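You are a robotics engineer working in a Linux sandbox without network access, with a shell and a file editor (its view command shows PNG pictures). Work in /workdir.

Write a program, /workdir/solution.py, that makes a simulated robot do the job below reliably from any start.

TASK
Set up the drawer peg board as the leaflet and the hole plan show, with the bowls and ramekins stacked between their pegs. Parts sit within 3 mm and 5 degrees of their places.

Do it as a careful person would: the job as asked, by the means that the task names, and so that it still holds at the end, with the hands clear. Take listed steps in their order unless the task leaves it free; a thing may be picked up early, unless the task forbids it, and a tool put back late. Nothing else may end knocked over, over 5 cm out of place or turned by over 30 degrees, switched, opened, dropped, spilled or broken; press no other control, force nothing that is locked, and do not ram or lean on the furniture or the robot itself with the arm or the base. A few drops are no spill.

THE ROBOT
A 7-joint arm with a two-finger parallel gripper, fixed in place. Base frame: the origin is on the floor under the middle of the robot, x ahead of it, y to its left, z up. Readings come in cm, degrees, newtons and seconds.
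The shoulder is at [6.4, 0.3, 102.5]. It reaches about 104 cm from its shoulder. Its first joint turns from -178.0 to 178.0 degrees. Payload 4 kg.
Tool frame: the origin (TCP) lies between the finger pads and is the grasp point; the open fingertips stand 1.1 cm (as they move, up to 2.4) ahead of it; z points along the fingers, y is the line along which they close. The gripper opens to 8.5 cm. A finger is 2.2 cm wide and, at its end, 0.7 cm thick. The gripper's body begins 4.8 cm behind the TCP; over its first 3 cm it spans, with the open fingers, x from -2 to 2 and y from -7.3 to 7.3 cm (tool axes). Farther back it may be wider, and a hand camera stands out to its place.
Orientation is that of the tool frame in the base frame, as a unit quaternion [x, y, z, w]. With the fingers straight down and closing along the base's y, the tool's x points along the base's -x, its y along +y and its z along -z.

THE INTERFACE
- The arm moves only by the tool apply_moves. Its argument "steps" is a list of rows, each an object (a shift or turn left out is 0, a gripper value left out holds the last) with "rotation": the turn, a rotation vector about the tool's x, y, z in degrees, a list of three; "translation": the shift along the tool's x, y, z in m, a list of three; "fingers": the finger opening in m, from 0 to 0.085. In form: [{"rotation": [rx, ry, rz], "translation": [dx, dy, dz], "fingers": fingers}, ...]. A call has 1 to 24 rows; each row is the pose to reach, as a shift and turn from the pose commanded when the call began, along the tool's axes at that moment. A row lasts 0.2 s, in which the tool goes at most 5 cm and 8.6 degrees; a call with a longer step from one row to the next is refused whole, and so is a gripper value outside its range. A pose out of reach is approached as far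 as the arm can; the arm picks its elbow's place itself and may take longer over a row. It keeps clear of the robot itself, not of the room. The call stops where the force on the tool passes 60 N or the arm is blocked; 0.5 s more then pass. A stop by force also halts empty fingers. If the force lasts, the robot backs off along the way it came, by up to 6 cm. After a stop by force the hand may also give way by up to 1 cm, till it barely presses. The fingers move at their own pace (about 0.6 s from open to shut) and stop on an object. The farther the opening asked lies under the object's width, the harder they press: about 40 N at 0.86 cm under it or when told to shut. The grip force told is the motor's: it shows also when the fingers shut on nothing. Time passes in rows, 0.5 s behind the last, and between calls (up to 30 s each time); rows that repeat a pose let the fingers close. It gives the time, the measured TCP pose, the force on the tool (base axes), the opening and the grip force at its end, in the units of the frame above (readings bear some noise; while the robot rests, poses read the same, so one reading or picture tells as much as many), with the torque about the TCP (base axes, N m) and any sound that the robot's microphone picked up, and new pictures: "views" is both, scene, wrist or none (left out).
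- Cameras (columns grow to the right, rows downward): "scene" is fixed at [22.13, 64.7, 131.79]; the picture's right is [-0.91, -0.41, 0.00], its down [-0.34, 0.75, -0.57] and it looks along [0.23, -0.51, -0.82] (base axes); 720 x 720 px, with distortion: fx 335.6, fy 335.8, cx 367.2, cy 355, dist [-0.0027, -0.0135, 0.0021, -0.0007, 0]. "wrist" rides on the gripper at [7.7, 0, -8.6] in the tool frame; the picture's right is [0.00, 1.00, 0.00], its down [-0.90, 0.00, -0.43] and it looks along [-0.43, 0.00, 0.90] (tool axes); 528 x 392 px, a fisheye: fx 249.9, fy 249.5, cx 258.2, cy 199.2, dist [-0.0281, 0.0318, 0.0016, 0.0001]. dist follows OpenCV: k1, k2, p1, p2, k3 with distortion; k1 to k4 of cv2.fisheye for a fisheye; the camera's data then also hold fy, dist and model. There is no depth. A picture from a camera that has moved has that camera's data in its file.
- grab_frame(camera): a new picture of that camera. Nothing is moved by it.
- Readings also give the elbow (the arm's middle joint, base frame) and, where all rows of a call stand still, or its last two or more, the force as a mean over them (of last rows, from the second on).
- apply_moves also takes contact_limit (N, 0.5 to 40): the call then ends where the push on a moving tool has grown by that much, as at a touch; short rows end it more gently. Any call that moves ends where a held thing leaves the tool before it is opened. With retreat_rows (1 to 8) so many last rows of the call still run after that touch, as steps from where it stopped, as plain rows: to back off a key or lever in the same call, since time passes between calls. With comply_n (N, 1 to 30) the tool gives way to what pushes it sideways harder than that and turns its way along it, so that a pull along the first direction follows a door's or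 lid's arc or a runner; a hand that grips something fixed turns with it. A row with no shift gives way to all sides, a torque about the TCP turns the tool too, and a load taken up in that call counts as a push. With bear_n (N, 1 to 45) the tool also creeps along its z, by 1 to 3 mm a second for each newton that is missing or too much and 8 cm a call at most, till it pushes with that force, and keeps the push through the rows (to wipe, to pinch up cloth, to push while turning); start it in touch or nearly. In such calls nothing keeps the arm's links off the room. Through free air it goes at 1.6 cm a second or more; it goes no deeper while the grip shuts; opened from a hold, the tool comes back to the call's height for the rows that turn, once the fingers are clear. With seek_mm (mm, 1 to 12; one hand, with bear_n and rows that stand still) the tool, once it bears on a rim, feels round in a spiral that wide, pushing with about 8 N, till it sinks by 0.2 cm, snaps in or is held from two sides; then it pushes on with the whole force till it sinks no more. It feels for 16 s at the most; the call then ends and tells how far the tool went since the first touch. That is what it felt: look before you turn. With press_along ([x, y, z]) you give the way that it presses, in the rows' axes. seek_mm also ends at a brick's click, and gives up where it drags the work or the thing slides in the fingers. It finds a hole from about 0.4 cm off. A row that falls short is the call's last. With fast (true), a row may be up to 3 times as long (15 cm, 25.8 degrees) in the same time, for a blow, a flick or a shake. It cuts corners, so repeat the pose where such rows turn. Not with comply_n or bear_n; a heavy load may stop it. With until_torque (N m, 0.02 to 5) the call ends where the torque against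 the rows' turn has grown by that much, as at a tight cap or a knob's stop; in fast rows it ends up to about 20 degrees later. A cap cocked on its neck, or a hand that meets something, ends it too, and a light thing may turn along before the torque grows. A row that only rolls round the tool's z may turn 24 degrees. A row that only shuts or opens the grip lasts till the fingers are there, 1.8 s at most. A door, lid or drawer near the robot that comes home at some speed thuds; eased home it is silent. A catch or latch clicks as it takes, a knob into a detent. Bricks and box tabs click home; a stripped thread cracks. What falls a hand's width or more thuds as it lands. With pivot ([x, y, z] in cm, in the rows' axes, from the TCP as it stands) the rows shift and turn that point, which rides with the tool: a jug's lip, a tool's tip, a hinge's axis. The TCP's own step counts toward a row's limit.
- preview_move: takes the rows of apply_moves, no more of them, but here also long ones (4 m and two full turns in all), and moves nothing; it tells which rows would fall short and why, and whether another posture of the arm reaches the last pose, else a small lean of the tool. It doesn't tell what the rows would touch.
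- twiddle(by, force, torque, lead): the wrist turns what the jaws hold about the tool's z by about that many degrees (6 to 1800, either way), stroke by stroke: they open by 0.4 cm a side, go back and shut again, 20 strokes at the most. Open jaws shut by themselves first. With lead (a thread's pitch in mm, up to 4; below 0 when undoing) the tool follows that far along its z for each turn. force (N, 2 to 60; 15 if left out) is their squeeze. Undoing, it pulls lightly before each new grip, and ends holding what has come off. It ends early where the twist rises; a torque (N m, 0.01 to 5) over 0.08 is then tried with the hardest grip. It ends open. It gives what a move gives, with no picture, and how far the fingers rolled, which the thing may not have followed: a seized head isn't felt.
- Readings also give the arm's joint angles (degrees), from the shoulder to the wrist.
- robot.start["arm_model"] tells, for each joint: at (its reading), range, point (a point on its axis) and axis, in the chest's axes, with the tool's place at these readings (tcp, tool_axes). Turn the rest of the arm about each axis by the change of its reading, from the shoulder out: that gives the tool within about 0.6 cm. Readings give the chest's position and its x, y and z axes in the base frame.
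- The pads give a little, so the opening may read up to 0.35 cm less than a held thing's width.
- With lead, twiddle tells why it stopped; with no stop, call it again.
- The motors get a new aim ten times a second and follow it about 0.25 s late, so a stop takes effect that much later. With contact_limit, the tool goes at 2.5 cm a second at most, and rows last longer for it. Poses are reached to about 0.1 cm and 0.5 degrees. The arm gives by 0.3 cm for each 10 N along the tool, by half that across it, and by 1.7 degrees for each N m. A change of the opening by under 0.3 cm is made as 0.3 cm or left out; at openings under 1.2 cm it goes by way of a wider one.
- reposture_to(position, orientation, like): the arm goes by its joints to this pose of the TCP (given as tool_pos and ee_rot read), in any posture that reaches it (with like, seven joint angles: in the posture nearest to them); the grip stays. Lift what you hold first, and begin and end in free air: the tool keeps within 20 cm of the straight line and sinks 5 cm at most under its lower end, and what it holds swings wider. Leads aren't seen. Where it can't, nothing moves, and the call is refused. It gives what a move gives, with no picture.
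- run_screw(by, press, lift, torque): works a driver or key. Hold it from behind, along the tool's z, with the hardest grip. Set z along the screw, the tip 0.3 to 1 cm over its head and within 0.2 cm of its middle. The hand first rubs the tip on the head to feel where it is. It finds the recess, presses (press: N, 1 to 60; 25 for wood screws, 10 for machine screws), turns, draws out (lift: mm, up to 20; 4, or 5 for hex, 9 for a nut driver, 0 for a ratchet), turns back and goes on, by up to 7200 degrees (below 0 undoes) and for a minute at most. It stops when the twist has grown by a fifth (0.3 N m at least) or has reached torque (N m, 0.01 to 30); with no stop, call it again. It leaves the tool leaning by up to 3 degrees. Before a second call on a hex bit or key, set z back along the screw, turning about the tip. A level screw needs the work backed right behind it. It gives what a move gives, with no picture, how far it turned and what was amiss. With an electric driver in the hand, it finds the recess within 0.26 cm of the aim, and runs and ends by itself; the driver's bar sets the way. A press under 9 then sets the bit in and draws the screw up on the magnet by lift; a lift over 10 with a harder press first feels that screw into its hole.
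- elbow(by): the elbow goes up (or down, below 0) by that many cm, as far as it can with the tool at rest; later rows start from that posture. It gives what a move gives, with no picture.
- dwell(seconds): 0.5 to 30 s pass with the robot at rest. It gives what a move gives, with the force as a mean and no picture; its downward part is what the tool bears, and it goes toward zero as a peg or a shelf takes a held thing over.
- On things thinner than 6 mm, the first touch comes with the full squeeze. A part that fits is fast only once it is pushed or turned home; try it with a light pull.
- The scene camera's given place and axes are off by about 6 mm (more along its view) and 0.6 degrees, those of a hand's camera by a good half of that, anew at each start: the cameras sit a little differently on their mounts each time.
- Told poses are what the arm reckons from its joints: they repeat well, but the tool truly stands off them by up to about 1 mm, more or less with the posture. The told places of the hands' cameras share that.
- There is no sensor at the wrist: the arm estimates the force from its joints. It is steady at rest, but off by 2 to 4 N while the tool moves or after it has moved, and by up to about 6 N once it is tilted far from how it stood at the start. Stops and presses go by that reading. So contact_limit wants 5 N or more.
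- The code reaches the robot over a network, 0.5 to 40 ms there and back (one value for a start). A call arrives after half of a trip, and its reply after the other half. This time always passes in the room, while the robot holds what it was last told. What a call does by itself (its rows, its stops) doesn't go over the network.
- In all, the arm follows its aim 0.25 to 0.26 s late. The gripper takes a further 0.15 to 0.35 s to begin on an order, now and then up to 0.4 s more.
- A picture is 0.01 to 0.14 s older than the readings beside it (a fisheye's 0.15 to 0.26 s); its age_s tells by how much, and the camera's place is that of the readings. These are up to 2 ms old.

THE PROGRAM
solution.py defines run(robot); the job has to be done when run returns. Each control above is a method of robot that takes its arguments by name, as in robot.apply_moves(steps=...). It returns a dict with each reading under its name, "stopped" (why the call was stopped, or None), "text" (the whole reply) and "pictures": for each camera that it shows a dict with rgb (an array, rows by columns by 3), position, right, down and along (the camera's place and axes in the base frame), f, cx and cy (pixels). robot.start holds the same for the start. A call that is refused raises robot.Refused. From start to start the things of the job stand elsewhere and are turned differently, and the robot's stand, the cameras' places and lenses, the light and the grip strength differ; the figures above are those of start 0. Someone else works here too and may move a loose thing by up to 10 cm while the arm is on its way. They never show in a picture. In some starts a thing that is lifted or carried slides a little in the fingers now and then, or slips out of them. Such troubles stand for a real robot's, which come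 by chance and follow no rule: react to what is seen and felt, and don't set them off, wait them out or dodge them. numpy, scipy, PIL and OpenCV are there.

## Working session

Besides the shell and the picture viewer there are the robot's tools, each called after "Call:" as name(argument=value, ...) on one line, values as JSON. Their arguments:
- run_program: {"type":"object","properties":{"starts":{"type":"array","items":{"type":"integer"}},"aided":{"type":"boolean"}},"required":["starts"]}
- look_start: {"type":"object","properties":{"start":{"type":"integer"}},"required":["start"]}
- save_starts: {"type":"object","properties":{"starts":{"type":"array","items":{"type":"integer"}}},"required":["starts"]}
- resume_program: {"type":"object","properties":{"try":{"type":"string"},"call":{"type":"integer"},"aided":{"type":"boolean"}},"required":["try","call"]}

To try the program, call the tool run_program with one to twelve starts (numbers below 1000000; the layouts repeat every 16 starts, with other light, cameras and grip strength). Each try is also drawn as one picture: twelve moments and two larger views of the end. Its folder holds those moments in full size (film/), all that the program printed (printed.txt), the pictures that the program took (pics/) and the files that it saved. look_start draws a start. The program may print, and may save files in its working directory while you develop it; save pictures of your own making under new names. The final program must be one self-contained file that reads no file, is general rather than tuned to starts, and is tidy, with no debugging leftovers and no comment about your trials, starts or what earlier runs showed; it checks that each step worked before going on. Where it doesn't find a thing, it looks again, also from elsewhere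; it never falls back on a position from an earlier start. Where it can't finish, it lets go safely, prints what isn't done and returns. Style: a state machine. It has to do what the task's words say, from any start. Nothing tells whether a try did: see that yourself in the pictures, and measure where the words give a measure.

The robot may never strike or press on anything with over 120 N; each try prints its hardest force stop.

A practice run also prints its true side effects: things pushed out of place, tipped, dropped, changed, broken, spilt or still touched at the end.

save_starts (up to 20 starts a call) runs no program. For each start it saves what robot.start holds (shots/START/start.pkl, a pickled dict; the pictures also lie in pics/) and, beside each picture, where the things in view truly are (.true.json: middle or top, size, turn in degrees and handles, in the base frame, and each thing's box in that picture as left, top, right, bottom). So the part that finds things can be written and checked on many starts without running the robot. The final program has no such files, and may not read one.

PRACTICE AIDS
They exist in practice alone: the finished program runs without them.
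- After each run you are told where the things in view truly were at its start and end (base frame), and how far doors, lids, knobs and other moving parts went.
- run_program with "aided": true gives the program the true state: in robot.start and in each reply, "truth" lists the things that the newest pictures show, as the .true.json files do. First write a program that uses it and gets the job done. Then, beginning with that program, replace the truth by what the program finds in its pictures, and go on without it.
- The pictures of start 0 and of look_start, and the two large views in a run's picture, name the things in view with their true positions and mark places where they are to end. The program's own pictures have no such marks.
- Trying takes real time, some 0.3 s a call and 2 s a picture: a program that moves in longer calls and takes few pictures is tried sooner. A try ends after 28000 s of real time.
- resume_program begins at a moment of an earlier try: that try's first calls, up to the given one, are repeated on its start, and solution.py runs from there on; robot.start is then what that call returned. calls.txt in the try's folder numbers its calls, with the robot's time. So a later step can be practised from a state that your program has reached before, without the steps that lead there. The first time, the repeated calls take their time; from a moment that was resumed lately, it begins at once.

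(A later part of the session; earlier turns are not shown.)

```bash
cd /workdir; cat src/35_parts.py src/40_find.py src/45_stereo.py src/48_survey.py; cat dev/wrap.py; cat tmp/lg.sh
```

```text
class Kind(NamedTuple):
    """The shape of one kind of part. `height` runs from foot to rim; a stack grows by `step` a part."""
    name: str
    radius: float
    foot_radius: float
    height: float
    lip: float
    step: float = 0.0


PEG = Kind("peg", 0.98, 0.98, 8.0, 0.35)
BLUE = Kind("blue bowl", 5.89, 2.9, 5.0, 0.2, 1.1)
TEAL = Kind("teal bowl", 4.39, 2.2, 3.79, 0.2, 1.07)
RAMEKIN = Kind("ramekin", 2.72, 2.7, 3.22, 0.16, 2.62)
PIN = 1.0
WALL_SLOPE = 32.8


class Part:
    """A peg or a dish, by the middle of its top and the way its top faces."""

    def __init__(self, kind, top, up=UP):
        self.kind, self.top, self.up = kind, np.array(top, float), np.array(up, float)
        self.shares = np.zeros((1, 1))

    @property
    def foot(self):
        return self.top - self.kind.height * self.up

    @property
    def middle(self):
        return (self.top + self.foot) / 2

    @property
    def lean(self):
        return float(np.degrees(np.arccos(np.clip(self.up[2], -1, 1))))

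    @property
    def share(self):
        """How much of the outline fitted, in the view where it fitted best."""
        return float(self.shares.mean(1).max())

    def inverted(self):
        return Part(self.kind, self.foot, -self.up)

    def within(self, position, axes):
        """The part in the frame of a tool at this pose."""
        return Part(self.kind, (self.top - position) @ axes, self.up @ axes)

    def carried(self, position, axes):
        """The part, given in the tool's frame, when the tool is at this pose."""
        return Part(self.kind, position + axes @ self.top, axes @ self.up)

    def distance(self, points):
        """How far these points are from the part, taken as solid."""
        kind = self.kind
        below = (self.top - points) @ self.up
        aside = np.linalg.norm(points - self.top + below[..., None] * self.up, axis=-1)
        flare = (kind.radius - kind.foot_radius) / kind.height
        wall = (aside - kind.radius + flare * np.clip(below, 0, kind.height)) / np.hypot(1, flare)
        end = np.maximum(-below - (0.0 if kind is PEG else kind.lip), below - kind.height)
        return np.where((wall > 0) & (end > 0), np.hypot(wall, end), np.maximum(wall, end))

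    def surface(self):
        """Points spread over the part's outside."""
        depths = np.linspace(0, 1, 7)[:, None, None]
        radii = self.kind.radius + depths * (self.kind.foot_radius - self.kind.radius)
        spokes = circle(self.up, 10 if self.kind is PEG else 30)
        return (self.top - depths * self.kind.height * self.up + radii * spokes).reshape(-1, 3)


def peg_outline(view, top, up):
    """Pixels on a peg's outline (foot, top, flanks) and the outward direction at each, for any number of pegs."""
    top, up = top[..., None, :], up[..., None, :]
    flank, arc = np.linspace(0.6, PEG.height - 0.3, 11), np.linspace(-1, 1, 22)
    end = np.repeat([-1.0, 1.0, 0.0], 22)[:, None]
    sweep = np.concatenate([arc, arc, np.repeat([-1.0, 1.0], 11)])[:, None]
    depth = np.concatenate([np.repeat([PEG.height, PEG.lip], 22), flank, flank])[:, None]
    fillet = PEG.lip * (end > 0)
    radial = view.place - top - dot(view.place - top, up) * up
    graze = np.arccos(np.minimum(PEG.radius / np.linalg.norm(radial, axis=-1, keepdims=True), 1.0))
    beyond = end * (dot(view.place - top, up) + depth)
    angle = np.where(beyond > 0, np.pi - (np.pi - graze) * sweep, graze * sweep)
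    spoke = np.cos(angle) * unit(radial) + np.sin(angle) * np.cross(up, unit(radial))
    core = top - depth * up + (PEG.radius - fillet) * spoke
    ahead = dot(view.place - core, spoke)
    tangent = np.arccos(fillet / np.maximum(np.hypot(ahead, beyond), 0.5))
    slope = np.abs(end) * (np.arctan2(beyond, ahead) + np.where(beyond > 0, -tangent, tangent))
    normal = np.cos(slope) * spoke + end * np.sin(slope) * up
    pixels = view.project(core + fillet * normal)
    return pixels, unit(view.project(core + (fillet + 0.05) * normal) - pixels)


def rim_outline(view, part):
    """Pixels on the outer edge of a bowl's rim or on the crest of a ramekin's, and the outward direction at each."""
    kind, spokes = part.kind, circle(part.up, 90)
    core = part.top + (kind.radius - kind.lip) * spokes
    normal = unit(np.cross(np.cross(part.up, spokes), core - view.place))
    normal *= np.sign(dot(normal, spokes))
    edge = core + (0.0 if kind is RAMEKIN else kind.lip) * normal
    pixels = view.project(edge)
    return pixels, unit(view.project(edge + 0.05 * normal) - pixels)


def mirroring(view, bowl):
    """Those points of a bowl's rim below which its outer wall shows, or nearly, and mirrors the ground."""
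    spokes = circle(bowl.up, 90)
    outside = np.cos(np.radians(WALL_SLOPE)) * spokes - np.sin(np.radians(WALL_SLOPE)) * bowl.up
    return dot(outside, unit(view.place - bowl.top - bowl.kind.radius * spokes))[:, 0] > -0.25


def outline(view, part):
    return peg_outline(view, part.top, part.up) if part.kind is PEG else rim_outline(view, part)


def peg_clearness(view, top, up):
    """How clearly the outline shows, from 0 to 1, for each of many supposed pegs."""
    pixels, outward = peg_outline(view, top, up)
    inside, seen = view.at_pixels(view.tone, pixels - 1.5 * outward)
    outside, also_seen = view.at_pixels(view.tone, pixels + 1.5 * outward)
    seen = (seen & also_seen).reshape(*seen.shape[:-1], 3, -1)
    step = np.tanh(np.abs(outside - inside).mean(-1) / 0.2).reshape(seen.shape)
    return ((step * seen).sum(-1) / np.maximum(seen.sum(-1), 8)).mean(-1)


def outline_edges(view, part, search):
    """The best edge within `search` cm of each outline point: pixel, outward direction, weight, and if in sight."""
    pixels, outward = outline(view, part)
    per_cm = 3 * view.focal[0] / np.linalg.norm(part.middle - view.place)
    reach, side = int(max(5, search * per_cm)), int(max(6, 0.33 * per_cm))
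    line = pixels[:, None] + outward[:, None] * (np.arange(-reach - side, reach + side + 1) / 3)[:, None]

    def shifted(values, by):
        return values[:, side + by:side + by + 2 * reach + 1]

    mask, seen = view.at_pixels(view.mask[part.kind.name], line)
    seen = shifted(seen, -3) & shifted(seen, 3)
    strength, _ = view.at_pixels(view.strength[part.kind.name], line)
    if part.kind is PEG:
        response = np.linalg.norm(shifted(strength, -3) - shifted(strength, 3), axis=2) / 3
    elif part.kind is RAMEKIN:
        crest = cv2.blur(strength, (side // 2 * 2 - 1, 1))
        response = shifted(mask, 0) * (shifted(crest, 0) - np.maximum(shifted(strength, -side), shifted(strength, side))) / 2
    else:
        response = (shifted(strength, -2) - shifted(strength, 2)) * shifted(mask, -5) * (1.2 - shifted(mask, 5))
        seen &= ~mirroring(view, part)[:, None]
    place, height = peak_place(response * seen)
    inner = (place > 1.1) & (place < 2 * reach - 1.1)
    return pixels + outward * ((place - reach) / 3)[:, None], outward, inner * ramp(height, 2.0, 8.0), seen[:, reach]


def fit_part(views, part, spread, axes=np.eye(3), pivot=None, search=None):
    """Fits a part's outline in these views.

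    `spread` tells how far it may have moved: three shifts along `axes` and three turns about them at `pivot`.
    """
    spread = np.array(spread, float)
    free = np.flatnonzero(spread)
    pivot = part.middle if pivot is None else pivot
    search = search or (0.3 if part.kind is PEG else 1.0)

    def moved(x):
        change = np.zeros(6)
        change[free] = x * spread[free]
        rotation = spin(axes @ np.radians(change[3:]))
        return Part(part.kind, pivot + rotation @ (part.top - pivot) + axes @ change[:3], rotation @ part.up)

    def gaps(x):
        guess = moved(x)
        return np.array([dot(outline(view, guess)[0] - e[0], e[1])[:, 0] for view, e in zip(views, edges)])

    def misfit(x):
        scaled = gaps(x) / softness
        return np.append(weights * softness * np.sign(scaled) * np.sqrt(np.log1p(scaled ** 2)), 0.5 * x)

    x = np.zeros(len(free))
    for narrowing, softness in ((1.0, 2.0), (0.5, 0.8), (0.25, 0.5)):
        edges = [outline_edges(view, moved(x), search * narrowing) for view in views]
        weights = np.array([e[2] for e in edges])
        x = least_squares(misfit, x, max_nfev=25).x
    fitted = moved(x)
    sections = (len(views), 3 if part.kind is PEG else 1, -1)
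    seen = np.array([e[3] for e in edges]).reshape(sections)
    fits = ((np.abs(gaps(x)) < 1.0) & (weights > 0.25)).reshape(sections) & seen
    fitted.shares = fits.sum(2) / np.maximum(seen.sum(2), 0.4 * seen.shape[2])
    return fitted


LEVEL, ANY_WAY = (1.0, 1.0, 0, 0, 0, 0), (1.0, 1.0, 1.0, 12, 12, 12)


def standing_pegs(view, centre, axes, half_size):
    """Upright pegs whose tops show within a level rectangle round `centre`."""
    points = plane_points(centre, axes, half_size, 3)
    brown = np.mean([view.at(view.mask[PEG.name] * view.clear, points - depth * UP)[0] for depth in range(8)], axis=0)
    likely = brown > 0.45
    score = np.zeros(brown.shape, np.float32)
    if likely.any():
        score[likely] = peg_clearness(view, points[likely], UP) * brown[likely] ** 0.5
    pegs = [fit_part([view], Part(PEG, top), LEVEL) for top in points[peaks(score, 13, 0.45)]]
    return [peg for peg in pegs if peg.share > 0.6]


def upright_dishes(view, kind, centre, axes, half_size):
    """Dishes whose rims show within a level rectangle round `centre`."""
    points = plane_points(centre, axes, np.add(half_size, kind.radius), 4)
    mask, seen = view.at(view.mask[kind.name], points)
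    seen = seen.astype(np.float32)

    def mean_over(inner, outer):
        reach = np.hypot(*(np.indices((2 * int(4 * outer) + 3,) * 2) - int(4 * outer) - 1)) / 4
        ring = ((reach >= inner) & (reach <= outer)).astype(np.float32)
        total, share = (cv2.filter2D(image, -1, ring / ring.sum(), borderType=cv2.BORDER_CONSTANT)
                        for image in (mask * seen, seen))
        return total / np.maximum(share, 0.55)

    score = mean_over(kind.radius - 0.8, kind.radius - 0.15) - mean_over(kind.radius + 0.25, kind.radius + 1.0)
    return [fit_part([view], Part(kind, top), LEVEL) for top in points[peaks(score, 15, 0.35)]]


def settle_lying(views, middle, direction):
    """The lying peg that best fits these views near this middle and heading; its ends may be swapped."""
    along, aside, lift, swing, slope = (a.ravel() for a in np.meshgrid(
        np.arange(-1.5, 1.6, 0.3), np.arange(-0.6, 0.7, 0.3), (-0.75, 0, 0.75), np.radians(np.arange(-8, 9, 4)),
        (-0.2, 0, 0.2)))
    axes = turn("z", direction)
    ups = unit(np.column_stack([np.cos(swing), np.sin(swing), slope])) @ axes.T
    tops = middle + np.column_stack([along, aside, lift]) @ axes.T + ups * PEG.height / 2
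    best = sum(peg_clearness(view, tops, ups) for view in views).argmax()
    return fit_part(views, Part(PEG, tops[best], ups[best]), ANY_WAY, search=0.5)


def brown_bars(view, centre, axes, half_size):
    """Middles and headings of brown patches, level with `centre`, that have a lying peg's size."""
    points = plane_points(centre, axes, half_size, 3)
    mask, seen = view.at(view.mask[PEG.name], points)
    x, y = np.meshgrid(*[np.arange(-18, 19) / 3] * 2)
    angles, scores = np.arange(0, 180, 10), []
    for angle in np.radians(angles):
        along, aside = np.abs(x * np.cos(angle) + y * np.sin(angle)), np.abs(y * np.cos(angle) - x * np.sin(angle))
        body = (along < 3.9) & (aside < 0.9)
        border = (along < 5.4) & (aside < 2.0) & ((along > 4.5) | (aside > 1.4))
        scores.append(cv2.filter2D(mask * seen, -1, body / body.sum() - 0.7 * border / border.sum()))
    found = peaks(np.max(scores, axis=0), 9, 0.35)
    return list(zip(points[found], angles[np.argmax(scores, axis=0)[found]] + heading(axes[:, 0])))


def pin_contrast(view, peg):
    """How much the place of the pin stands out from the ground on both sides of it."""
    aside = unit(np.cross(peg.up, view.place - peg.foot))
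    points = peg.foot - np.linspace(0.35, 0.8, 4)[:, None, None] * peg.up + np.linspace(-0.9, 0.9, 13)[:, None] * aside
    tone, seen = view.at(view.tone, points)
    contrast = np.minimum(*(np.abs(tone[:, 4:9] - tone[:, [side]]).mean((1, 2)) for side in (0, -1)))
    return float(contrast.mean()) if seen.all() else np.nan


def raised_points(left, right, table, lowest=2.0):
    """Points of whatever stands up from the table, from two views taken side by side at one height."""
    per_cm, spare, depth = 4, 8, 64
    base = right.place - left.place
    axes = turn("z", heading(base))
    middle = np.array([*left.place[:2], table]) + 20 * axes[:, 1]
    points = plane_points(middle, axes, (70, 50), per_cm)
    images, sights = zip(*(view.at(cv2.cvtColor(view.rgb, cv2.COLOR_RGB2GRAY), points) for view in (left, right)))
    matcher = cv2.StereoSGBM_create(-spare, depth, 7, 400, 3000, disp12MaxDiff=1, uniquenessRatio=15,
                                    speckleWindowSize=150, speckleRange=1, mode=cv2.STEREO_SGBM_MODE_HH)
    shift = matcher.compute(*(image.astype(np.uint8) for image in images)) / 16.0
    rows, columns = np.indices(shift.shape)
    partner = rows, np.clip(columns - np.round(shift).astype(int), 0, columns.max())
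    sights = [cv2.erode(sight.astype(np.uint8), np.ones((9, 9), np.uint8)) > 0 for sight in sights]
    a, b = (cv2.Sobel(image, -1, 1, 0) / 8 for image in (images[0], images[1][partner]))
    power = cv2.blur(a * a + b * b, (7, 7))
    sure = sights[0] & sights[1][partner] & (np.abs(a) > 3) & (2 * cv2.blur(a * b, (7, 7)) > 0.85 * power) & (shift > 0)
    part = shift[sure] / (shift[sure] + per_cm * np.linalg.norm(base))
    found = points[sure] + part[:, None] * (left.place - points[sure])
    _, cell, counts = np.unique(np.round(found / 1.5), axis=0, return_inverse=True, return_counts=True)
    found = (np.column_stack([np.bincount(cell.ravel(), found[:, k]) for k in range(3)]) / counts[:, None])[counts >= 6]
    return found[found[:, 2] > table + lowest]


def best_views(views, part, count=4):
    """The views that show most of the part, from steeply above and near by."""
    def merit(view):
        sight = unit(view.place - part.top)[2]
        shown = view.at(view.clear, part.surface()[:30])[1].mean()
        return shown * sight ** 2 * (sight > 0.55)

    merits = np.array([merit(view) for view in views])
    return [views[k] for k in np.argsort(-merits)[:count] if merits[k] > 0.15]


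def confirmed(part, least=0.55):
    """Whether the outline fitted in at least two views."""
    return (part.shares.mean(1) > least).sum() >= 2


def brownness(view, peg, depths):
    """The share of a peg's axis, at these depths below its top, that looks brown; NaN if out of sight."""
    aside = unit(np.cross(peg.up, view.place - peg.top))
    points = peg.top - np.asarray(depths)[:, None, None] * peg.up + np.array([-0.6, 0.0, 0.6])[:, None] * aside
    brown, seen = view.at(view.mask[PEG.name], points)
    return float(brown[seen].mean()) if seen.mean() > 0.5 else np.nan


def without(view, parts):
    """A copy of the view in which these parts count as out of sight."""
    view = copy(view)
    view.clear = view.clear.copy()
    hidden = np.zeros_like(view.clear)
    for part in parts:
        cv2.fillConvexPoly(hidden, cv2.convexHull(np.round(view.project(part.surface())).astype(np.int32)), 1)
    view.clear[cv2.dilate(hidden, np.ones((5, 5), np.uint8)) > 0] = 0
    return view


def peg_near(views, peg):
    """The peg that stands at about this place, or None. It is judged by its top, which nothing hides."""
    views = best_views(views, peg, 5)
    if not views:
        return None
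    fitted = fit_part(views, peg, (0.3, 0.3, 0.1, 0, 0, 0))
    shown = [shares[1] > 0.45 and brownness(view, fitted, (0.0, 0.7, 1.4, 2.1)) > 0.4
             for view, shares in zip(views, fitted.shares)]
    dbg("   peg near", peg.top, fitted.top - peg.top, shown, fitted.shares[:, 1])  # dbg
    return fitted if sum(shown) >= min(2, len(views)) and np.linalg.norm(fitted.top - peg.top) < 0.5 else None


def dish_near(views, dish, grounds=()):
    """The upright dish at about this place, or None. One that is close to one of the grounds stands on it."""
    views = best_views(views, dish)
    if len(views) < 2:
        return None
    dish = fit_part(views, dish, (1, 1, 1, 0, 0, 0))
    for ground in grounds:
        if abs(dish.foot[2] - ground) < 0.5:
            dish = fit_part(views, Part(dish.kind, [*dish.top[:2], ground + dish.kind.height]), LEVEL)
    return dish if confirmed(dish, 0.5) else None


def stack_top(views, places):
    """The highest dish near any of these places, which lie one above the other; or None."""
    for place in reversed(places):
        dish = dish_near(views, place)
        if dish and dish.top[2] > place.top[2] - 0.55 * place.kind.step:
            return dish
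    return None


def gather(guesses, confirm, known):
    """Those guessed parts that are none of the known ones, and that can be confirmed."""
    def is_new(part):
        return all(flat_distance(part.top, other.top) > 0.8 * (part.kind.radius + other.kind.radius) for other in known + found)

    found = []
    for guess in sorted(guesses, key=lambda part: -part.share):
        part = is_new(guess) and confirm(guess)
        if part and is_new(part):
            found.append(part)
    return found


def fallen_pegs(views, room):
    """Pegs that lie about, the clearest first."""
    views = [without(view, [part for part in room.parts() if part.kind is PEG and part.lean < 45]) for view in views]
    centre, found, tried = room.board.point([0, -5, 0.25]), [], []
    for view in views:
        for middle, direction in brown_bars(view, centre, room.board.axes, (52, 32)):
            guess = Part(PEG, middle + turn("z", direction)[:, 0] * PEG.height / 2, turn("z", direction)[:, 0])
            near = best_views(views, guess)
            if sum(brownness(other, guess, np.arange(1.0, 7.5)) > 0.3 for other in near) < max(2, len(near) - 1):
                continue
            if any(np.linalg.norm(middle - other) < 1.0 for other in tried) or any(peg.distance(middle) < 0.5 for peg in found):
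                continue
            tried.append(middle)
            peg = settle_lying(near, middle, direction)
            brown = np.array([brownness(other, peg, np.arange(0.5, 8.0)) for other in near])
            crowded = room.clutter is not None and room.clutter.query(peg.middle + UP)[0] < 1.2
            dbg("   bar", room.board.local(peg.middle), round(peg.lean), peg.shares.mean(1), brown, crowded)  # dbg
            if ((peg.shares.mean(1) > 0.55) & (brown > 0.45)).sum() >= 2 and not crowded and peg.middle[2] > room.table + 0.4:
                found.append(peg)
    return sorted(found, key=lambda peg: -peg.shares.mean())


def take_stock(views, room):
    """Reads from the views which parts are in place, and where the others are."""
    board = room.board
    room.seated = {hole for hole in PEG_HOLES if peg_near(views, room.peg_at(hole))}
    room.loose = []
    for kind, (count, _) in STACKS.items():
        places = [room.dish_at(kind, level) for level in range(count)]
        dish = stack_top(views, places)
        room.stacked[kind] = 0 if dish is None else int(np.clip(round((dish.top[2] - places[0].top[2]) / kind.step), 0, count - 1)) + 1
        if dish is not None and flat_distance(dish.top, places[0].top) > 0.6:
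            room.stacked[kind] -= 1
            room.loose.append(dish)
    centre = board.point([0, -5, 0])
    if len(room.seated) < len(PEG_HOLES):
        guesses = [peg for view in views for peg in standing_pegs(view, centre + 7.9 * UP, board.axes, (45, 27))
                   if peg.share > 0.75]
        room.loose += gather(guesses, lambda peg: peg_near(views, peg), room.parts())[:len(PEG_HOLES) - len(room.seated)]
    for kind, (count, _) in STACKS.items():
        if room.stacked[kind] < count:
            guesses = [dish for view in views for dish in upright_dishes(view, kind, centre + (kind.height - 1.2) * UP, board.axes, (54, 34))
                       if dish.share > 0.4]
            dishes = gather(guesses, lambda dish: dish_near(views, dish, (room.table, board.centre[2])),
                            [part for part in room.parts() if part.kind is not PEG])
            room.loose += [dish for dish in dishes if -0.7 < dish.foot[2] - room.table < 5.0]


import pickle, time, traceback, builtins
np.set_printoptions(precision=2, suppress=True, linewidth=220)
MODEL = {'at': [124.56, -43.19, 82.32, 88.13, 43.07, 96.49, 141.13], 'range': [[-175.0, 175.0], [-126.0, 126.0], [-175.0, 175.0], [2.0, 145.0], [-175.0, 175.0], [-117.0, 117.0], [-175.0, 175.0]], 'point': [[6.0, 0.0, -12.84], [6.44, 0.3, 0.0], [15.14, -11.19, 15.34], [22.97, -22.72, 31.11], [38.76, -9.39, 33.94], [46.93, -2.77, 35.16], [46.96, -2.73, 18.42]], 'axis': [[0.0, 0.0, 1.0], [-0.8235, -0.5673, 0.0], [-0.3883, 0.5636, -0.7291], [-0.52, 0.5192, 0.6783], [-0.7731, -0.6237, -0.1152], [-0.6279, 0.7783, -0.0002], [-0.0019, -0.0013, 1.0]], 'slides': [False, False, False, False, False, False, False], 'tcp': [46.98, -2.71, 4.21], 'tool_axes': [[-1.0, -0.0005, -0.0019], [-0.0005, 1.0, 0.0013], [0.0019, 0.0013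, -1.0]]}
LOG = []
def dbg(*a):
    LOG.append(' '.join(str(round(x, 2)) if isinstance(x, float) else str(x) for x in a))
def say(*a):
    dbg(*a); builtins.print(LOG[-1][:200])
def print(*a):
    say('PRINT', *a)
class Logged:
    def __init__(s, robot):
        s.robot = robot; s.start = dict(robot.start); s.start.setdefault('arm_model', MODEL); s.start.setdefault('pictures', {}); s.Refused = robot.Refused; s.log = [('start', robot.start)]; s.tag = ''
    def __getattr__(s, name):
        f = getattr(s.robot, name)
        def call(**kw):
            try:
                d = f(**kw)
            except s.Refused as e:
                dbg('  REFUSED', name, str(e)); raise
            s.log.append((s.tag, d))
            if 'tool_pos' in d:
                dbg(f"  [{len(s.log)-1}] {name[:6]} n={len(kw.get('steps', []))} t={d['clock']} p={d['tool_pos']} F={d['wrist_force']} op={d['opening']} q={[round(q) for q in d['joint angles']]}",
                      'PIC' if d.get('pictures') else '', d['stopped'] or '',
                      [l for l in d['text'].split('\n') if l.split(':')[0] not in KNOWN] or '')
            else:
                dbg(f"  [{len(s.log)-1}] {name}", {k: v for k, v in d.items() if k not in ('pictures', 'truth')})
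            return d
        return call
KNOWN = {'clock','tool_pos','ee_rot','wrist_force','mean force','ft_torque','opening','grasp_force','joint angles','elbow',"joints allow a turn about the tool's z of",'chest position','chest axes',''}
_run = run
def run(robot):
    r = Logged(robot)
    try:
        _run(r)
    except Exception:
        say(traceback.format_exc()[-190:]); dbg(traceback.format_exc())
    finally:
        open('log.txt', 'w').write('\n'.join(LOG) + '\n')
        pickle.dump(r.log, open('log.pkl', 'wb'))
def truth_near(reply, part):
    T = [t for t in reply.get('truth', []) if part.kind.name.split()[0] in t['name'] and 'board' not in t['name']]
    mid = part.middle - 0.5 * part.up * (part.kind is PEG) + (0.1 * part.up if part.kind is not PEG else 0)
    T = sorted(T, key=lambda t: np.linalg.norm(t['centre'] - mid))[:1]
    return [f"truth-mine {np.array(t['centre']) - mid} tilt {t['tilt']}" for t in T if np.linalg.norm(t['centre'] - mid) < 3]
#!/bin/bash
# usage: lg.sh RUN from to
awk -v a="$2" -v b="$3" '{ if (match($0,/^  \[[0-9]+\]/)) { n=substr($0,RSTART+3,RLENGTH-4)+0 } if (n>=a && n<=b) print }' /workdir/runs/$1*/log.txt | grep -v "every row is in reach" | grep -v "peg near" | sed -e "s/(Kind(name='\([a-z ]*\)'[^)]*)/(\1/" -e 's/apply_ //' | cut -c1-${4:-200}
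```

```bash
cd /workdir; cat tmp/lib.py; ls runs; ls runs/012_start5; ls tmp | head -80
```

```text
import glob,pickle,json,time
for _f in sorted(glob.glob('/workdir/src/*.py')): exec(compile(open(_f).read(),_f,'exec'))
np.set_printoptions(precision=2, suppress=True, linewidth=180)
def shot(s): return pickle.load(open(f'/workdir/shots/{s}/start.pkl','rb'))
def truth(s): return json.load(open(f'/workdir/shots/{s}/pics/000_scene.true.json'))['things']
def true_board(s):
    b=truth(s)[0]; B=Board(b['centre'][:2]+[75.5],b['yaw']); return Board(B.point([0,.25,0]),B.yaw)
def rlog(r): return pickle.load(open(glob.glob(f'/workdir/runs/{r}*/log.pkl')[0],'rb'))
def calib(shots,board):
    obs=[]
    for pic in shots:
        v=View(pic); b=find_board(v,board.centre,30)[0]; i,uv=measure_holes(v,b); obs.append((v,i,uv))
    def f(x):
        b=Board(board.centre+x[6:9],board.yaw+x[9]); out=[]
        for v,i,uv in obs:
            v.set_mount(x[:6]); out.append((v.project(b.point(DOTS[i]))-uv).ravel())
        return np.concatenate(out)
    r=least_squares(f,np.zeros(10),loss='soft_l1',f_scale=0.3)
    print('cal',np.degrees(r.x[:3]),r.x[3:],np.sqrt((r.fun**2).mean()),[len(o[1]) for o in obs])
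    return r.x[:6],Board(board.centre+r.x[6:9],board.yaw+r.x[9])
def wview(d,mount,g):
    v=View(d['pictures']['wrist'],mount); R=Rotation.from_quat(d['ee_rot']).as_matrix()
    return paint(mask_hand(v,np.array(d['tool_pos']),R,d['opening']),g)
import re
def dbg(*a): pass
say=print
def rmount(r):
    t=[l for l in open(glob.glob(f'/workdir/runs/{r}*/log.txt')[0]) if l.startswith('MOUNT')][-1]
    m,c,y=[json.loads(x) for x in re.findall(r'\[.*?\]',t)]
    return np.array(m),Board(c,y[0])

def draw(v,parts,s=2):
    im=cv2.resize((255*(v.rgb/255)**0.7).astype(np.uint8)[...,::-1],None,fx=s,fy=s,interpolation=cv2.INTER_CUBIC)
    cs,_=cv2.findContours(cv2.resize(v.clear,None,fx=s,fy=s,interpolation=cv2.INTER_NEAREST),cv2.RETR_LIST,cv2.CHAIN_APPROX_NONE); cv2.drawContours(im,cs,-1,(255,0,255),1)
    for part in parts:
        for p in outline(v,part)[0]: cv2.circle(im,tuple(np.round((p+.5)*s-.5).astype(int).tolist()),1,(0,255,0),-1)
    return im
def crop(v,parts,pt,r=60,s=3):
    im=cv2.copyMakeBorder(draw(v,parts,s),r*s,r*s,r*s,r*s,cv2.BORDER_CONSTANT); x,y=np.clip(np.round(v.project(pt)).astype(int),0,[527,391])*s
    return im[y:y+2*r*s,x:x+2*r*s].copy()
def grid(ims,cols,f='tmp/z.png'):
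    ims=list(ims)
    while len(ims)%cols: ims.append(ims[0]*0)
    cv2.imwrite(f,np.vstack([np.hstack(ims[i:i+cols]) for i in range(0,len(ims),cols)]))
def oldcal(r):
    L=rlog(r); s=int(r.split('start')[1]); pics=[d['pictures']['wrist'] for t,d in L if t=='cal' and d.get('pictures')]
    m,B=calib(pics,true_board(s)); return L,m,B,table_grey(View(pics[0],m),B)
def pose(d): return np.array(d['tool_pos']),Rotation.from_quat(d['ee_rot']).as_matrix()
def load_run(r):
    L=rlog(r); m,B=rmount(r); k=[i for i,(t,d) in enumerate(L) if t=='CALIBRATE' and d.get('pictures')][0]
    g=table_grey(View(L[k][1]['pictures']['wrist'],m),B)
    return L,m,B,g,(lambda i:wview(L[i][1],m,g))
002_start1
003_start0
004_start0
005_start0
006_start0
007_start1
007_start2
008_start0
008_start12
008_start4
008_start7
009_start4
010_start10
010_start5
011_start0
011_start1
012_start2
012_start3
012_start4
012_start5
012_start6
012_start7
012_start8
012_start9
calls.txt
film
film.png
log.pkl
log.txt
pics
printed.txt
solution.py
cal.py
crop.py
lg.sh
lib.py
m0.png
m1.png
m2.png
m3.png
mont.py
s.png
s1.png
sheet.py
t1.py
t10.py
t11.py
t12.py
t13.py
t14.py
t15.py
t16.py
t17.py
t18.py
t19.py
t2.py
t20.py
t21.py
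t3.py
t4.py
t5.py
t6.py
t7.py
t8.py
t9.py
w.png
z.png
z.py
z2.py
```

View /workdir/runs/012_start4/film.png

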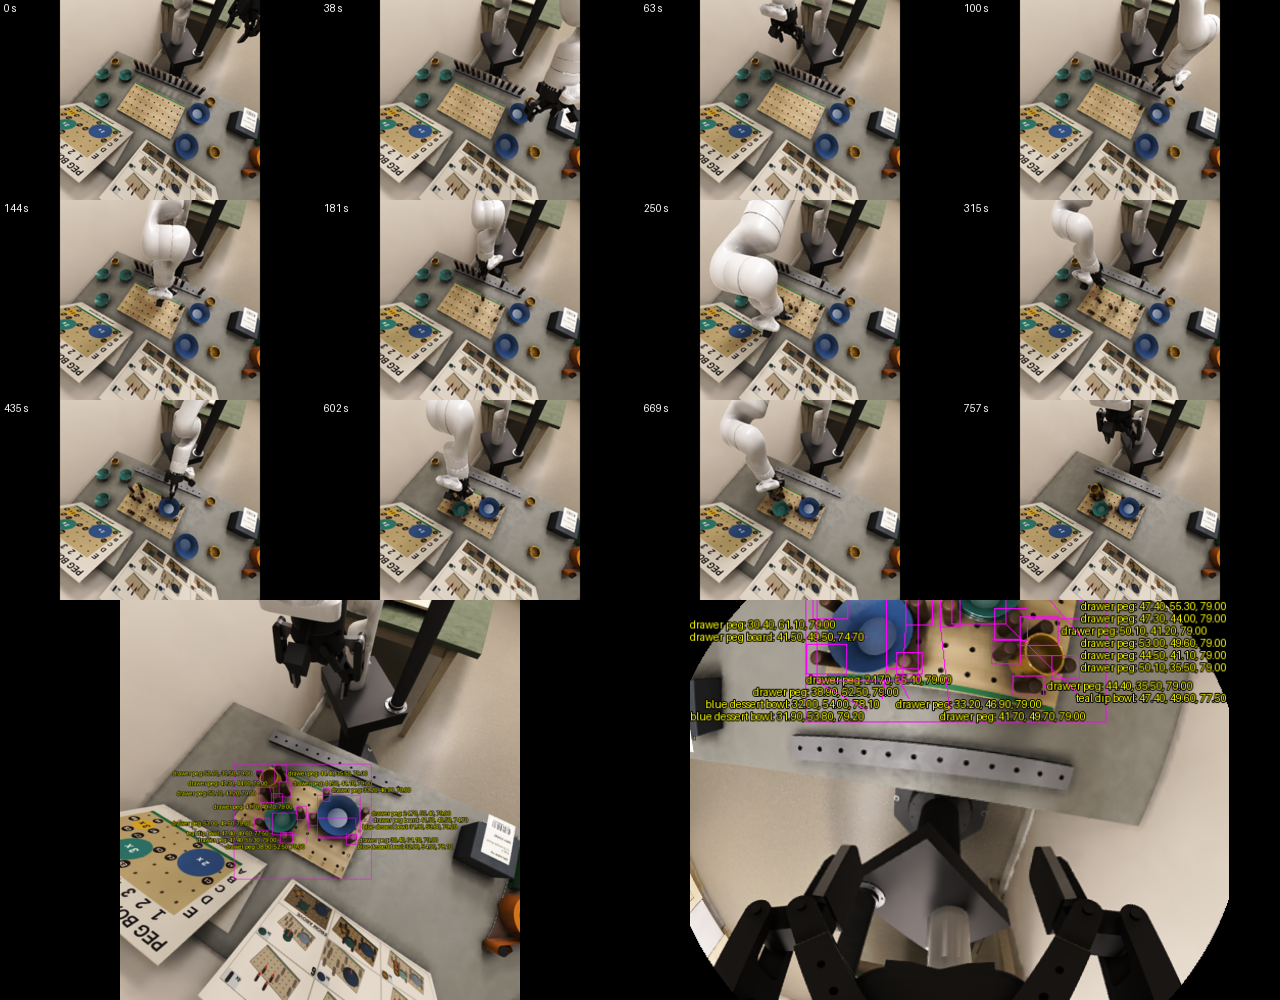

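```bash
cd /workdir; for s in 4 5 7 8 9; do echo "== $s"; cut -c1-220 runs/012_start$s/printed.txt | head -40; done
```

```text
== 4
survey: seated 0 stacked [0, 0, 0] loose PPPPPPPPPPPPBBTTTRRR
   slid ramekin [ 0.13 -0.    0.24] [ -0.   -10.75   0.  ] 0.51 369
   setback CHOOSE ('ramekin', 2) -> SURVEY call 379
survey: seated 12 stacked [2, 3, 3] loose 
b0:[0.08 0.11] b1:[ 0.08 -0.05] t0:[-0.01  0.05] t1:[ 0.11 -0.14] t2:[ 0.01 -0.  ] r0:[-0.12  0.07] r1:[ 0.02 -0.01] r2:[0.08 0.19]
PRINT The peg board is set up.
== 5
survey: seated 0 stacked [0, 0, 0] loose PPPPPPPPPPPPBBTTTRRR
   miss depth 0.74
   setback INSERT ('peg', 'C4') -> INSERT call 91
   setback CHECK ('peg', 'C4') -> SURVEY call 100
survey: seated 3 stacked [0, 0, 0] loose PPPPPPPPBBTTTRRRp
   examined [-4.03  5.54  1.01] 90 -89 0.97 ['truth-mine [-0.01 -0.04 -0.03] tilt 90']
   relay to [ 5.   -0.    0.98]
   examined [4.92 0.11 0.99] 91 133 1.0 ['truth-mine [-0.   -0.06 -0.02] tilt 90']
   halted: stopped in row 5: the held thing left the tool; the commanded pose is now the measured one
   setback GRASP ('peg', 'C4') -> RECOVER call 154
survey: seated 3 stacked [0, 0, 0] loose PPPPPPPPBBTTTRRRp
   examined [  6.06 -10.6    1.02] 91 -36 0.86 ['truth-mine [-0.03 -0.01 -0.08] tilt 90']
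   miss depth 0.61
   setback INSERT ('peg', 'B9') -> INSERT call 313
   setback CHECK ('peg', 'B9') -> SURVEY call 322
survey: seated 10 stacked [0, 0, 0] loose PBBTTTRRRp
   examined [15.27  1.86  1.07] 90 -92 1.0 ['truth-mine [-0.   -0.05 -0.07] tilt 90']
   halted: stopped in row 12: the arm was blocked; the commanded pose is now the measured one
   setback CARRY ('peg', 'B9') -> RECOVER call 355
   halted: stopped in row 3: the arm was blocked (upper arm on something outside); the commanded pose is now the measured one
   setback CARRY ('peg', 'B9') -> RECOVER call 358
   halted: stopped in row 2: the arm was blocked (upper arm on something outside); the commanded pose is now the measured one
   setback CARRY ('peg', 'B9') -> RECOVER call 361
   halted: stopped in row 2: the arm was blocked (upper arm on something outside); the commanded pose is now the measured one
   setback CARRY ('peg', 'B9') -> RECOVER call 364
   halted: stopped in row 2: the arm was blocked; the commanded pose is now the measured one
   setback CARRY ('peg', 'B9') -> RECOVER call 367
   halted: stopped in row 2: the arm was blocked (upper arm on something outside); the commanded pose is now the measured one
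   setback CARRY ('peg', 'B9') -> RECOVER call 370
   halted: stopped in row 3: the arm was blocked (upper arm on something outside); the commanded pose is now the measured one
   setback CARRY ('peg', 'B9') -> RECOVER call 373
   halted: stopped in row 3: the arm was blocked (upper arm on something outside); the commanded pose is now the measured one
   setback CARRY ('peg', 'B9') -> RECOVER call 376
   halted: stopped in row 3: the arm was blocked (upper arm on something outside); the commanded pose is now the measured one
   setback CARRY ('peg', 'B9') -> RECOVER call 379
   halted: stopped in row 3: the arm was blocked (upper arm on something outside); the commanded pose is now the measured one
   setback CARRY ('peg', 'B9') -> RECOVER call 382
   halted: stopped in row 4: the arm was blocked (upper arm on something outside); the commanded pose is now the measured one
   setback CARRY ('peg', 'B9') -> RECOVER call 385
   halted: stopped in row 4: the arm was blocked (upper arm on something outside); the commanded pose is now the measured one
== 7
survey: seated 0 stacked [0, 0, 0] loose PPPPPPPPPPPPBBTTTRRR
   halted: stopped in row 3: the held thing left the tool; the commanded pose is now the measured one
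   setback GRASP ('peg', 'A4') -> RECOVER call 67
survey: seated 2 stacked [0, 0, 0] loose PPPPPPPPPPBBTTTRRR
   slid teal bowl [ 0.13  0.   -0.9 ] [0.03 2.11 1.37] 0.68 359
   setback SET_DOWN ('teal bowl', 2) -> CARRY call 364
   slid teal bowl [-0.02  0.    0.54] [-0.02 -0.6  -0.39] 0.76 366
   setback CHECK ('ramekin', 0) -> SURVEY call 412
survey: seated 12 stacked [2, 3, 1] loose RR
   halted: stopped in row 5: the held thing left the tool; the commanded pose is now the measured one
   setback GRASP ('ramekin', 1) -> RECOVER call 439
survey: seated 12 stacked [2, 3, 1] loose RR
   setback GRASP ('ramekin', 1) -> SURVEY call 466
survey: seated 12 stacked [2, 3, 1] loose RR
   halted: stopped in row 5: the held thing left the tool; the commanded pose is now the measured one
   setback GRASP ('ramekin', 1) -> RECOVER call 493
survey: seated 12 stacked [2, 3, 1] loose RR
   slid ramekin [ 0.05 -0.   -0.03] [ 0.   -3.26 -0.  ] 0.68 524
survey: seated 12 stacked [2, 3, 3] loose 
b0:[ 0.02 -0.09] b1:[-0.03 -0.1 ] t0:[-0.05 -0.01] t1:[-0.09 -0.15] t2:[ 0.15 -0.25] t2:[ 0.23 -0.36] t2:[ 0.07 -0.07] r1:[ 0.03 -0.09] r2:[-0.05  0.01]
PRINT The peg board is set up.
== 8
survey: seated 0 stacked [0, 0, 0] loose PPPPPPPPPPPPBBTTTRRR
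   moved blue bowl [-3.95 -4.7   0.  ]
   setback APPROACH ('blue bowl', 0) -> CHOOSE call 226
   halted: stopped in row 5: the held thing left the tool; the commanded pose is now the measured one
   setback GRASP ('blue bowl', 1) -> RECOVER call 254
survey: seated 12 stacked [1, 0, 0] loose BTTTRRR
   setback SET_DOWN ('ramekin', 0) -> CARRY call 406
   slid ramekin [0.06 0.   0.05] [ 0.   -3.76 -0.  ] 0.57 413
   setback SET_DOWN ('ramekin', 0) -> CARRY call 416
   relay to [ 37.5  -10.     0.11]
   setback SET_DOWN ('ramekin', 0) -> CARRY call 438
   slid ramekin [0.04 0.   0.6 ] [-0.   -2.55 -0.  ] 0.64 445
   setback SET_DOWN ('ramekin', 0) -> CARRY call 448
   relay to [ 37.5  -10.     0.11]
   setback SET_DOWN ('ramekin', 0) -> CARRY call 470
   setback SET_DOWN ('ramekin', 0) -> CARRY call 476
   setback SET_DOWN ('ramekin', 0) -> CARRY call 486
   setback SET_DOWN ('ramekin', 0) -> CARRY call 496
   setback CHECK ('ramekin', 0) -> SURVEY call 510
   setback SURVEY ('ramekin', 0) -> SURVEY call 529
survey: seated 12 stacked [2, 3, 0] loose R
   relay to [40.   -5.    0.11]
   slid ramekin [ 0.05 -0.    0.04] [ 0.  -4.3  0. ] 0.62 559
   setback SET_DOWN ('ramekin', 0) -> CARRY call 579
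   slid ramekin [ 0.05 -0.    0.07] [ 0.   -3.22  0.  ] 0.72 586
   setback SET_DOWN ('ramekin', 0) -> CARRY call 589
   relay to [40.   -5.    0.11]
   setback SET_DOWN ('ramekin', 0) -> CARRY call 611
   slid ramekin [0.05 0.   0.22] [ 0.   -3.22 -0.  ] 0.68 618
   setback SET_DOWN ('ramekin', 0) -> CARRY call 621
   relay to [40.   -5.    0.11]
   slid ramekin [ 0.04  0.   -0.03] [ 0.   -3.06 -0.  ] 0.85 623
   setback SET_DOWN ('ramekin', 0) -> CARRY call 643
   setback SET_DOWN ('ramekin', 0) -> CARRY call 653
   setback SET_DOWN ('ramekin', 0) -> CARRY call 663
   slid ramekin [ 0.05 -0.    0.16] [ 0.   -3.42  0.  ] 0.75 670
   setback SET_DOWN ('ramekin', 0) -> CARRY call 673
   relay to [40.   -5.    0.11]
   setback SET_DOWN ('ramekin', 0) -> CARRY call 695
   slid ramekin [ 0.04 -0.    0.65] [-0.   -2.79  0.  ] 0.65 702
== 9
survey: seated 0 stacked [0, 0, 0] loose PPPPPPPPPPPPBBTTTRRR
   moved blue bowl [0.65 7.2  0.  ]
   setback APPROACH ('blue bowl', 0) -> CHOOSE call 229
   slid teal bowl [-0.1  -0.    1.24] [ 0.03 -1.63 -1.06] 0.72 315
   slid ramekin [ 0.04 -0.    0.67] [-0.   -2.22  0.  ] 0.68 371
   slid ramekin [ 0.1  -0.   -0.01] [-0.   -7.73 -0.  ] 0.51 390
survey: seated 12 stacked [2, 3, 3] loose 
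b0:[-0.1   0.08] b1:[ 0.05 -0.05] t0:[-0.   0.1] t1:[0.09 0.02] t2:[ 0.1  -0.28] t2:[0.02 0.06] r0:[-0.13  0.07] r1:[-0.08 -0.03] r2:[-0.14  0.02]
PRINT The peg board is set up.
```

```bash
cd /workdir; tmp/lg.sh 012_start5 76 101 230; echo ......; tmp/lg.sh 012_start5 300 323 230
```

```text
  [76] n=5 t=146.5 p=[31.23, 36.32, 85.44] F=[-0.5, 0.1, -2.0] op=2.95 q=[41, 34, -21, 102, 16, 47, -14]   
  [77] n=5 t=148.0 p=[31.19, 36.45, 89.0] F=[-0.3, -0.1, -1.7] op=2.95 q=[40, 30, -22, 100, 14, 53, -12] PIC  
## CHECK ('peg', 'A4')
   placed A4 [ 0.02 -0.03 -0.08] 0.07 [1.   0.91 1.  ] ['truth-mine [-0.07  0.05  0.04] tilt 0']
## CHOOSE ('peg', 'A4')
## APPROACH ('peg', 'C4')
  [79] n=13 t=151.7 p=[26.78, 28.96, 87.18] F=[1.6, 0.0, -0.9] op=3.36 q=[25, 26, -39, 117, 24, 44, 37] PIC  
   found [0.02 0.01 0.  ] (array([0.83]), array([26.81, 28.96, 83.54]), ['truth-mine [-0.01 -0.06 -0.14] tilt 0'])
## GRASP ('peg', 'C4')
  [80] n=3 t=152.8 p=[26.77, 28.95, 86.47] F=[1.4, -0.5, 0.5] op=3.36 q=[26, 27, -38, 118, 24, 43, 36]   
  [81] n=9 t=155.2 p=[26.79, 28.94, 82.74] F=[0.1, -0.1, 0.6] op=3.36 q=[29, 31, -34, 120, 29, 37, 32]   
  [82] n=2 t=156.5 p=[26.8, 28.94, 82.74] F=[0.4, 0.0, 0.7] op=1.96 q=[29, 31, -34, 120, 29, 37, 32]   
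  [83] n=4 t=157.8 p=[26.78, 28.96, 84.25] F=[0.7, 0.1, -2.8] op=1.96 q=[28, 29, -36, 119, 27, 39, 33]   
  [84] n=5 t=159.4 p=[26.8, 28.93, 94.58] F=[0.9, 0.7, -1.5] op=1.96 q=[19, 19, -44, 110, 16, 57, 44]   
## CARRY ('peg', 'C4')
  [86] n=13 t=162.6 p=[37.18, 41.68, 94.5] F=[-0.1, 0.0, -1.4] op=1.96 q=[39, 35, -24, 79, 15, 68, -8] PIC  
   board 38 41 [-0.02 -0.01 -0.  ] -0.02 0.09
   load [-0.02  0.13  0.  ] [1.22 0.48 0.  ] [[0.91 0.31 0.78]] top [37.28 41.6  95.3 ] lean 1.59 ['truth-mine [-0.12 -0.01 -0.3 ] tilt 1']
## INSERT ('peg', 'C4')
  [87] n=7 t=164.7 p=[37.04, 41.74, 86.93] F=[1.5, -0.3, -0.8] op=1.96 q=[41, 41, -22, 85, 18, 58, -11] PIC  
   board 35 37 [0.02 0.   0.02] 0.03 0.12
   load [-0.01 -0.07 -0.  ] [-0.78  0.3   0.01] [[1.   0.08 1.  ]] top [37.07 41.7  87.74] lean 0.66 ['truth-mine [-0.12  0.01 -0.34] tilt 1']
  [88] n=6 t=166.5 p=[37.02, 41.73, 84.77] F=[1.0, 0.4, -0.1] op=1.96 q=[42, 42, -21, 86, 18, 55, -12]   
  [89] n=6 t=168.2 p=[37.05, 41.75, 84.09] F=[0.7, -0.1, 0.0] op=1.96 q=[42, 43, -21, 87, 19, 54, -12]   
  [90] n=13 t=171.3 p=[37.08, 41.78, 83.01] F=[-1.0, -1.0, 8.6] op=1.96 q=[42, 44, -20, 87, 19, 53, -12]   
   insert from [0.02 0.01 0.34] depth 0.74 False
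   miss depth 0.74
  [91] n=5 t=172.9 p=[37.04, 41.78, 84.95] F=[0.5, -0.6, -2.5] op=1.96 q=[42, 42, -21, 86, 18, 55, -12]   
   setback INSERT ('peg', 'C4') -> INSERT call 91
## INSERT ('peg', 'C4')
  [92] n=5 t=174.4 p=[37.12, 41.69, 86.19] F=[0.3, -0.2, -2.0] op=1.96 q=[41, 41, -22, 85, 18, 57, -11] PIC  
   board 34 37 [-0.02 -0.   -0.02] -0.02 0.13
   load [-0.15 -0.07  0.01] [-0.16  3.18  0.03] [[0.91 0.14 0.91]] top [37.02 41.56 87.73] lean 3.38 ['truth-mine [-0.09 -0.16 -1.04] tilt 1']
  [93] n=5 t=176.0 p=[37.18, 41.72, 86.16] F=[-0.5, 0.8, -1.8] op=1.96 q=[41, 43, -22, 81, 17, 62, -10] PIC  
   board 35 37 [0.04 0.01 0.01] 0.01 0.16
   load [-0.02 -0.07  0.  ] [-0.62  0.38  0.04] [[0.95 0.21 0.89]] top [37.06 41.68 87.71] lean 0.92 ['truth-mine [-0.13 -0.18 -1.01] tilt 4']
  [94] n=6 t=177.9 p=[37.16, 41.73, 84.03] F=[0.6, -0.2, 0.2] op=1.96 q=[42, 45, -21, 82, 18, 60, -10]   
  [95] n=6 t=179.7 p=[37.25, 41.87, 83.92] F=[-0.5, -1.4, 9.4] op=1.96 q=[41, 45, -22, 82, 19, 60, -11]   
  [96] n=4 t=181.0 p=[37.29, 41.92, 83.9] F=[-0.3, -0.7, 13.7] op=1.96 q=[41, 45, -22, 82, 19, 59, -11]   
  [97] n=16 t=184.7 p=[37.44, 42.13, 81.99] F=[2.7, 3.5, 18.0] op=1.96 q=[41, 47, -22, 84, 19, 56, -12]   
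   insert from [0.2  0.24 0.9 ] depth 1.01 False
## RELEASE ('peg', 'C4')
  [98] n=2 t=186.5 p=[37.43, 42.09, 81.93] F=[0.9, 0.3, -0.6] op=3.04 q=[41, 47, -22, 84, 19, 56, -12]   
  [99] n=5 t=188.0 p=[37.09, 41.66, 83.73] F=[0.6, -0.4, -2.0] op=3.04 q=[41, 45, -22, 83, 18, 59, -11]   
  [100] n=7 t=189.9 p=[37.45, 42.12, 89.06] F=[0.8, -0.3, -2.1] op=3.04 q=[41, 42, -23, 78, 17, 67, -10] PIC  
## CHECK ('peg', 'C4')
   placed C4 [ 0.04 -0.06  0.12] 1.78 [0.41 0.14 0.09] []
   setback CHECK ('peg', 'C4') -> SURVEY call 100
## SURVEY ('peg', 'C4')
......
  [300] n=3 t=596.7 p=[12.08, 43.82, 86.2] F=[-0.8, -0.2, -0.3] op=3.36 q=[73, 31, -13, 103, 10, 47, 22]   
  [301] n=9 t=599.0 p=[12.05, 43.85, 82.55] F=[-1.6, 1.1, 1.4] op=3.36 q=[74, 35, -12, 105, 11, 41, 21]   
  [302] n=2 t=600.4 p=[12.04, 43.85, 82.57] F=[-1.6, 1.1, 1.5] op=1.96 q=[74, 35, -12, 105, 11, 41, 21]   
  [303] n=4 t=601.7 p=[12.01, 43.79, 84.09] F=[-0.8, -0.4, -2.1] op=1.96 q=[73, 34, -13, 104, 10, 44, 21]   
  [304] n=5 t=603.2 p=[12.0, 43.85, 94.43] F=[-1.5, -0.2, -2.7] op=1.96 q=[71, 25, -16, 96, 8, 60, 23]   
## CARRY ('peg', 'B9')
  [306] n=21 t=608.1 p=[47.39, 24.05, 94.49] F=[-2.2, 1.2, -1.4] op=1.96 q=[39, 28, 13, 89, -7, 63, 2] PIC  
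   board 23 30 [-0.    0.01  0.  ] 0.02 0.1
   load [0.18 0.13 0.01] [ 1.56 -5.13  0.  ] [[0.18 0.08 0.9 ]] top [47.59 24.01 95.32] lean 5.19 ['truth-mine [ 0.2   0.18 -0.34] tilt 0']
## INSERT ('peg', 'B9')
  [307] n=7 t=610.2 p=[47.46, 24.08, 86.89] F=[-1.1, 0.6, -0.7] op=1.96 q=[38, 34, 12, 96, -8, 51, 4] PIC  
   board 17 26 [-0.   -0.03 -0.02] -0.02 0.15
   load [ 0.16 -0.15  0.01] [-1.47 -4.47 -0.  ] [[0.14 0.25 0.9 ]] top [47.52 24.28 87.72] lean 4.58 ['truth-mine [ 0.13  0.08 -0.34] tilt 0']
  [308] n=5 t=611.9 p=[47.45, 24.08, 86.89] F=[-1.1, 0.6, -0.6] op=1.96 q=[38, 34, 12, 96, -8, 51, 4] PIC  
   board 17 26 [-0.   -0.   -0.01] 0.01 0.15
   load [ 0.39 -0.02  0.04] [  0.77 -10.97   0.  ] [[0.09 0.55 0.4 ]] top [47.78 24.26 87.7 ] lean 10.91 ['truth-mine [ 0.41  0.17 -0.38] tilt 0']
  [309] n=5 t=613.6 p=[47.46, 24.08, 86.89] F=[-1.0, 0.8, -0.6] op=1.96 q=[38, 34, 12, 96, -8, 51, 4] PIC  
   board 17 26 [-0.  0. -0.] -0.0 0.15
   load [ 0.41 -0.    0.04] [  0.96 -11.37   0.  ] [[0.09 0.64 0.44]] top [47.8  24.26 87.69] lean 11.33 ['truth-mine [ 0.42  0.17 -0.38] tilt 0']
  [310] n=6 t=615.5 p=[47.4, 23.96, 84.54] F=[-0.5, 0.9, -0.4] op=1.96 q=[37, 36, 11, 97, -9, 48, 4]   
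  [311] n=5 t=617.1 p=[47.38, 24.05, 84.02] F=[-0.6, -0.2, -0.5] op=1.96 q=[37, 36, 11, 97, -9, 47, 4]   
  [312] n=13 t=620.1 p=[47.43, 24.06, 83.0] F=[-1.0, 0.3, -0.4] op=1.96 q=[37, 37, 11, 98, -9, 46, 4]  stopped in row 13: the force on the tool changed by as much as was asked; the commanded pose now lies on the row's line, as far
   insert from [-0.01  0.02  0.41] depth 0.61 True
   miss depth 0.61
  [313] n=5 t=621.7 p=[47.44, 24.1, 85.47] F=[-0.4, -0.2, -2.4] op=1.96 q=[37, 35, 11, 96, -8, 49, 4]   
   setback INSERT ('peg', 'B9') -> INSERT call 313
## INSERT ('peg', 'B9')
  [314] n=5 t=623.2 p=[47.51, 24.01, 86.16] F=[-0.3, 0.2, -2.3] op=1.96 q=[37, 34, 11, 96, -8, 50, 4] PIC  
   board 17 25 [0.02 0.04 0.04] -0.01 0.11
   load [-0.16 -0.07  0.01] [-0.31  3.47 -0.  ] [[0.91 0.07 0.89]] top [47.31 24.   87.61] lean 3.65 ['truth-mine [-0.18 -0.1  -0.92] tilt 0']
  [315] n=5 t=624.8 p=[47.54, 24.03, 86.2] F=[-0.7, -0.3, -1.9] op=1.96 q=[36, 36, 11, 92, -8, 56, 4] PIC  
   board 17 22 [ 0.01 -0.01 -0.02] 0.0 0.14
   load [-0.02 -0.05  0.  ] [-0.53  0.37  0.03] [[1.   0.13 0.78]] top [47.39 24.09 87.65] lean 0.68 ['truth-mine [-0.23 -0.16 -0.95] tilt 4']
  [316] n=6 t=626.7 p=[47.5, 24.04, 83.99] F=[-0.2, 0.9, 0.0] op=1.96 q=[36, 38, 10, 93, -8, 53, 4]   
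  [317] n=5 t=628.2 p=[47.64, 24.1, 83.95] F=[-0.2, 0.1, 8.6] op=1.96 q=[36, 38, 10, 93, -8, 53, 4]   
  [318] n=4 t=629.6 p=[47.69, 24.16, 83.93] F=[0.1, 0.1, 14.9] op=1.96 q=[36, 38, 10, 93, -8, 52, 4]   
  [319] n=17 t=633.5 p=[48.08, 24.35, 81.93] F=[2.8, 1.3, 18.0] op=1.96 q=[36, 40, 10, 94, -9, 49, 4]   
   insert from [0.27 0.15 0.92] depth 1.08 False
## RELEASE ('peg', 'B9')
  [320] n=2 t=635.2 p=[48.06, 24.39, 81.85] F=[-0.8, -0.2, 0.1] op=3.04 q=[36, 40, 10, 94, -9, 49, 4]   
  [321] n=5 t=636.8 p=[47.45, 24.01, 83.74] F=[-1.0, 0.2, -2.1] op=3.04 q=[36, 38, 10, 93, -8, 52, 4]   
  [322] n=7 t=638.7 p=[48.09, 24.4, 88.96] F=[-1.0, 0.5, -0.6] op=3.04 q=[36, 35, 10, 88, -7, 61, 3] PIC  
## CHECK ('peg', 'B9')
   placed B9 [ 0.12  0.15 -0.04] 1.75 [0.41 0.27 0.18] []
   setback CHECK ('peg', 'B9') -> SURVEY call 322
## SURVEY ('peg', 'B9')
```

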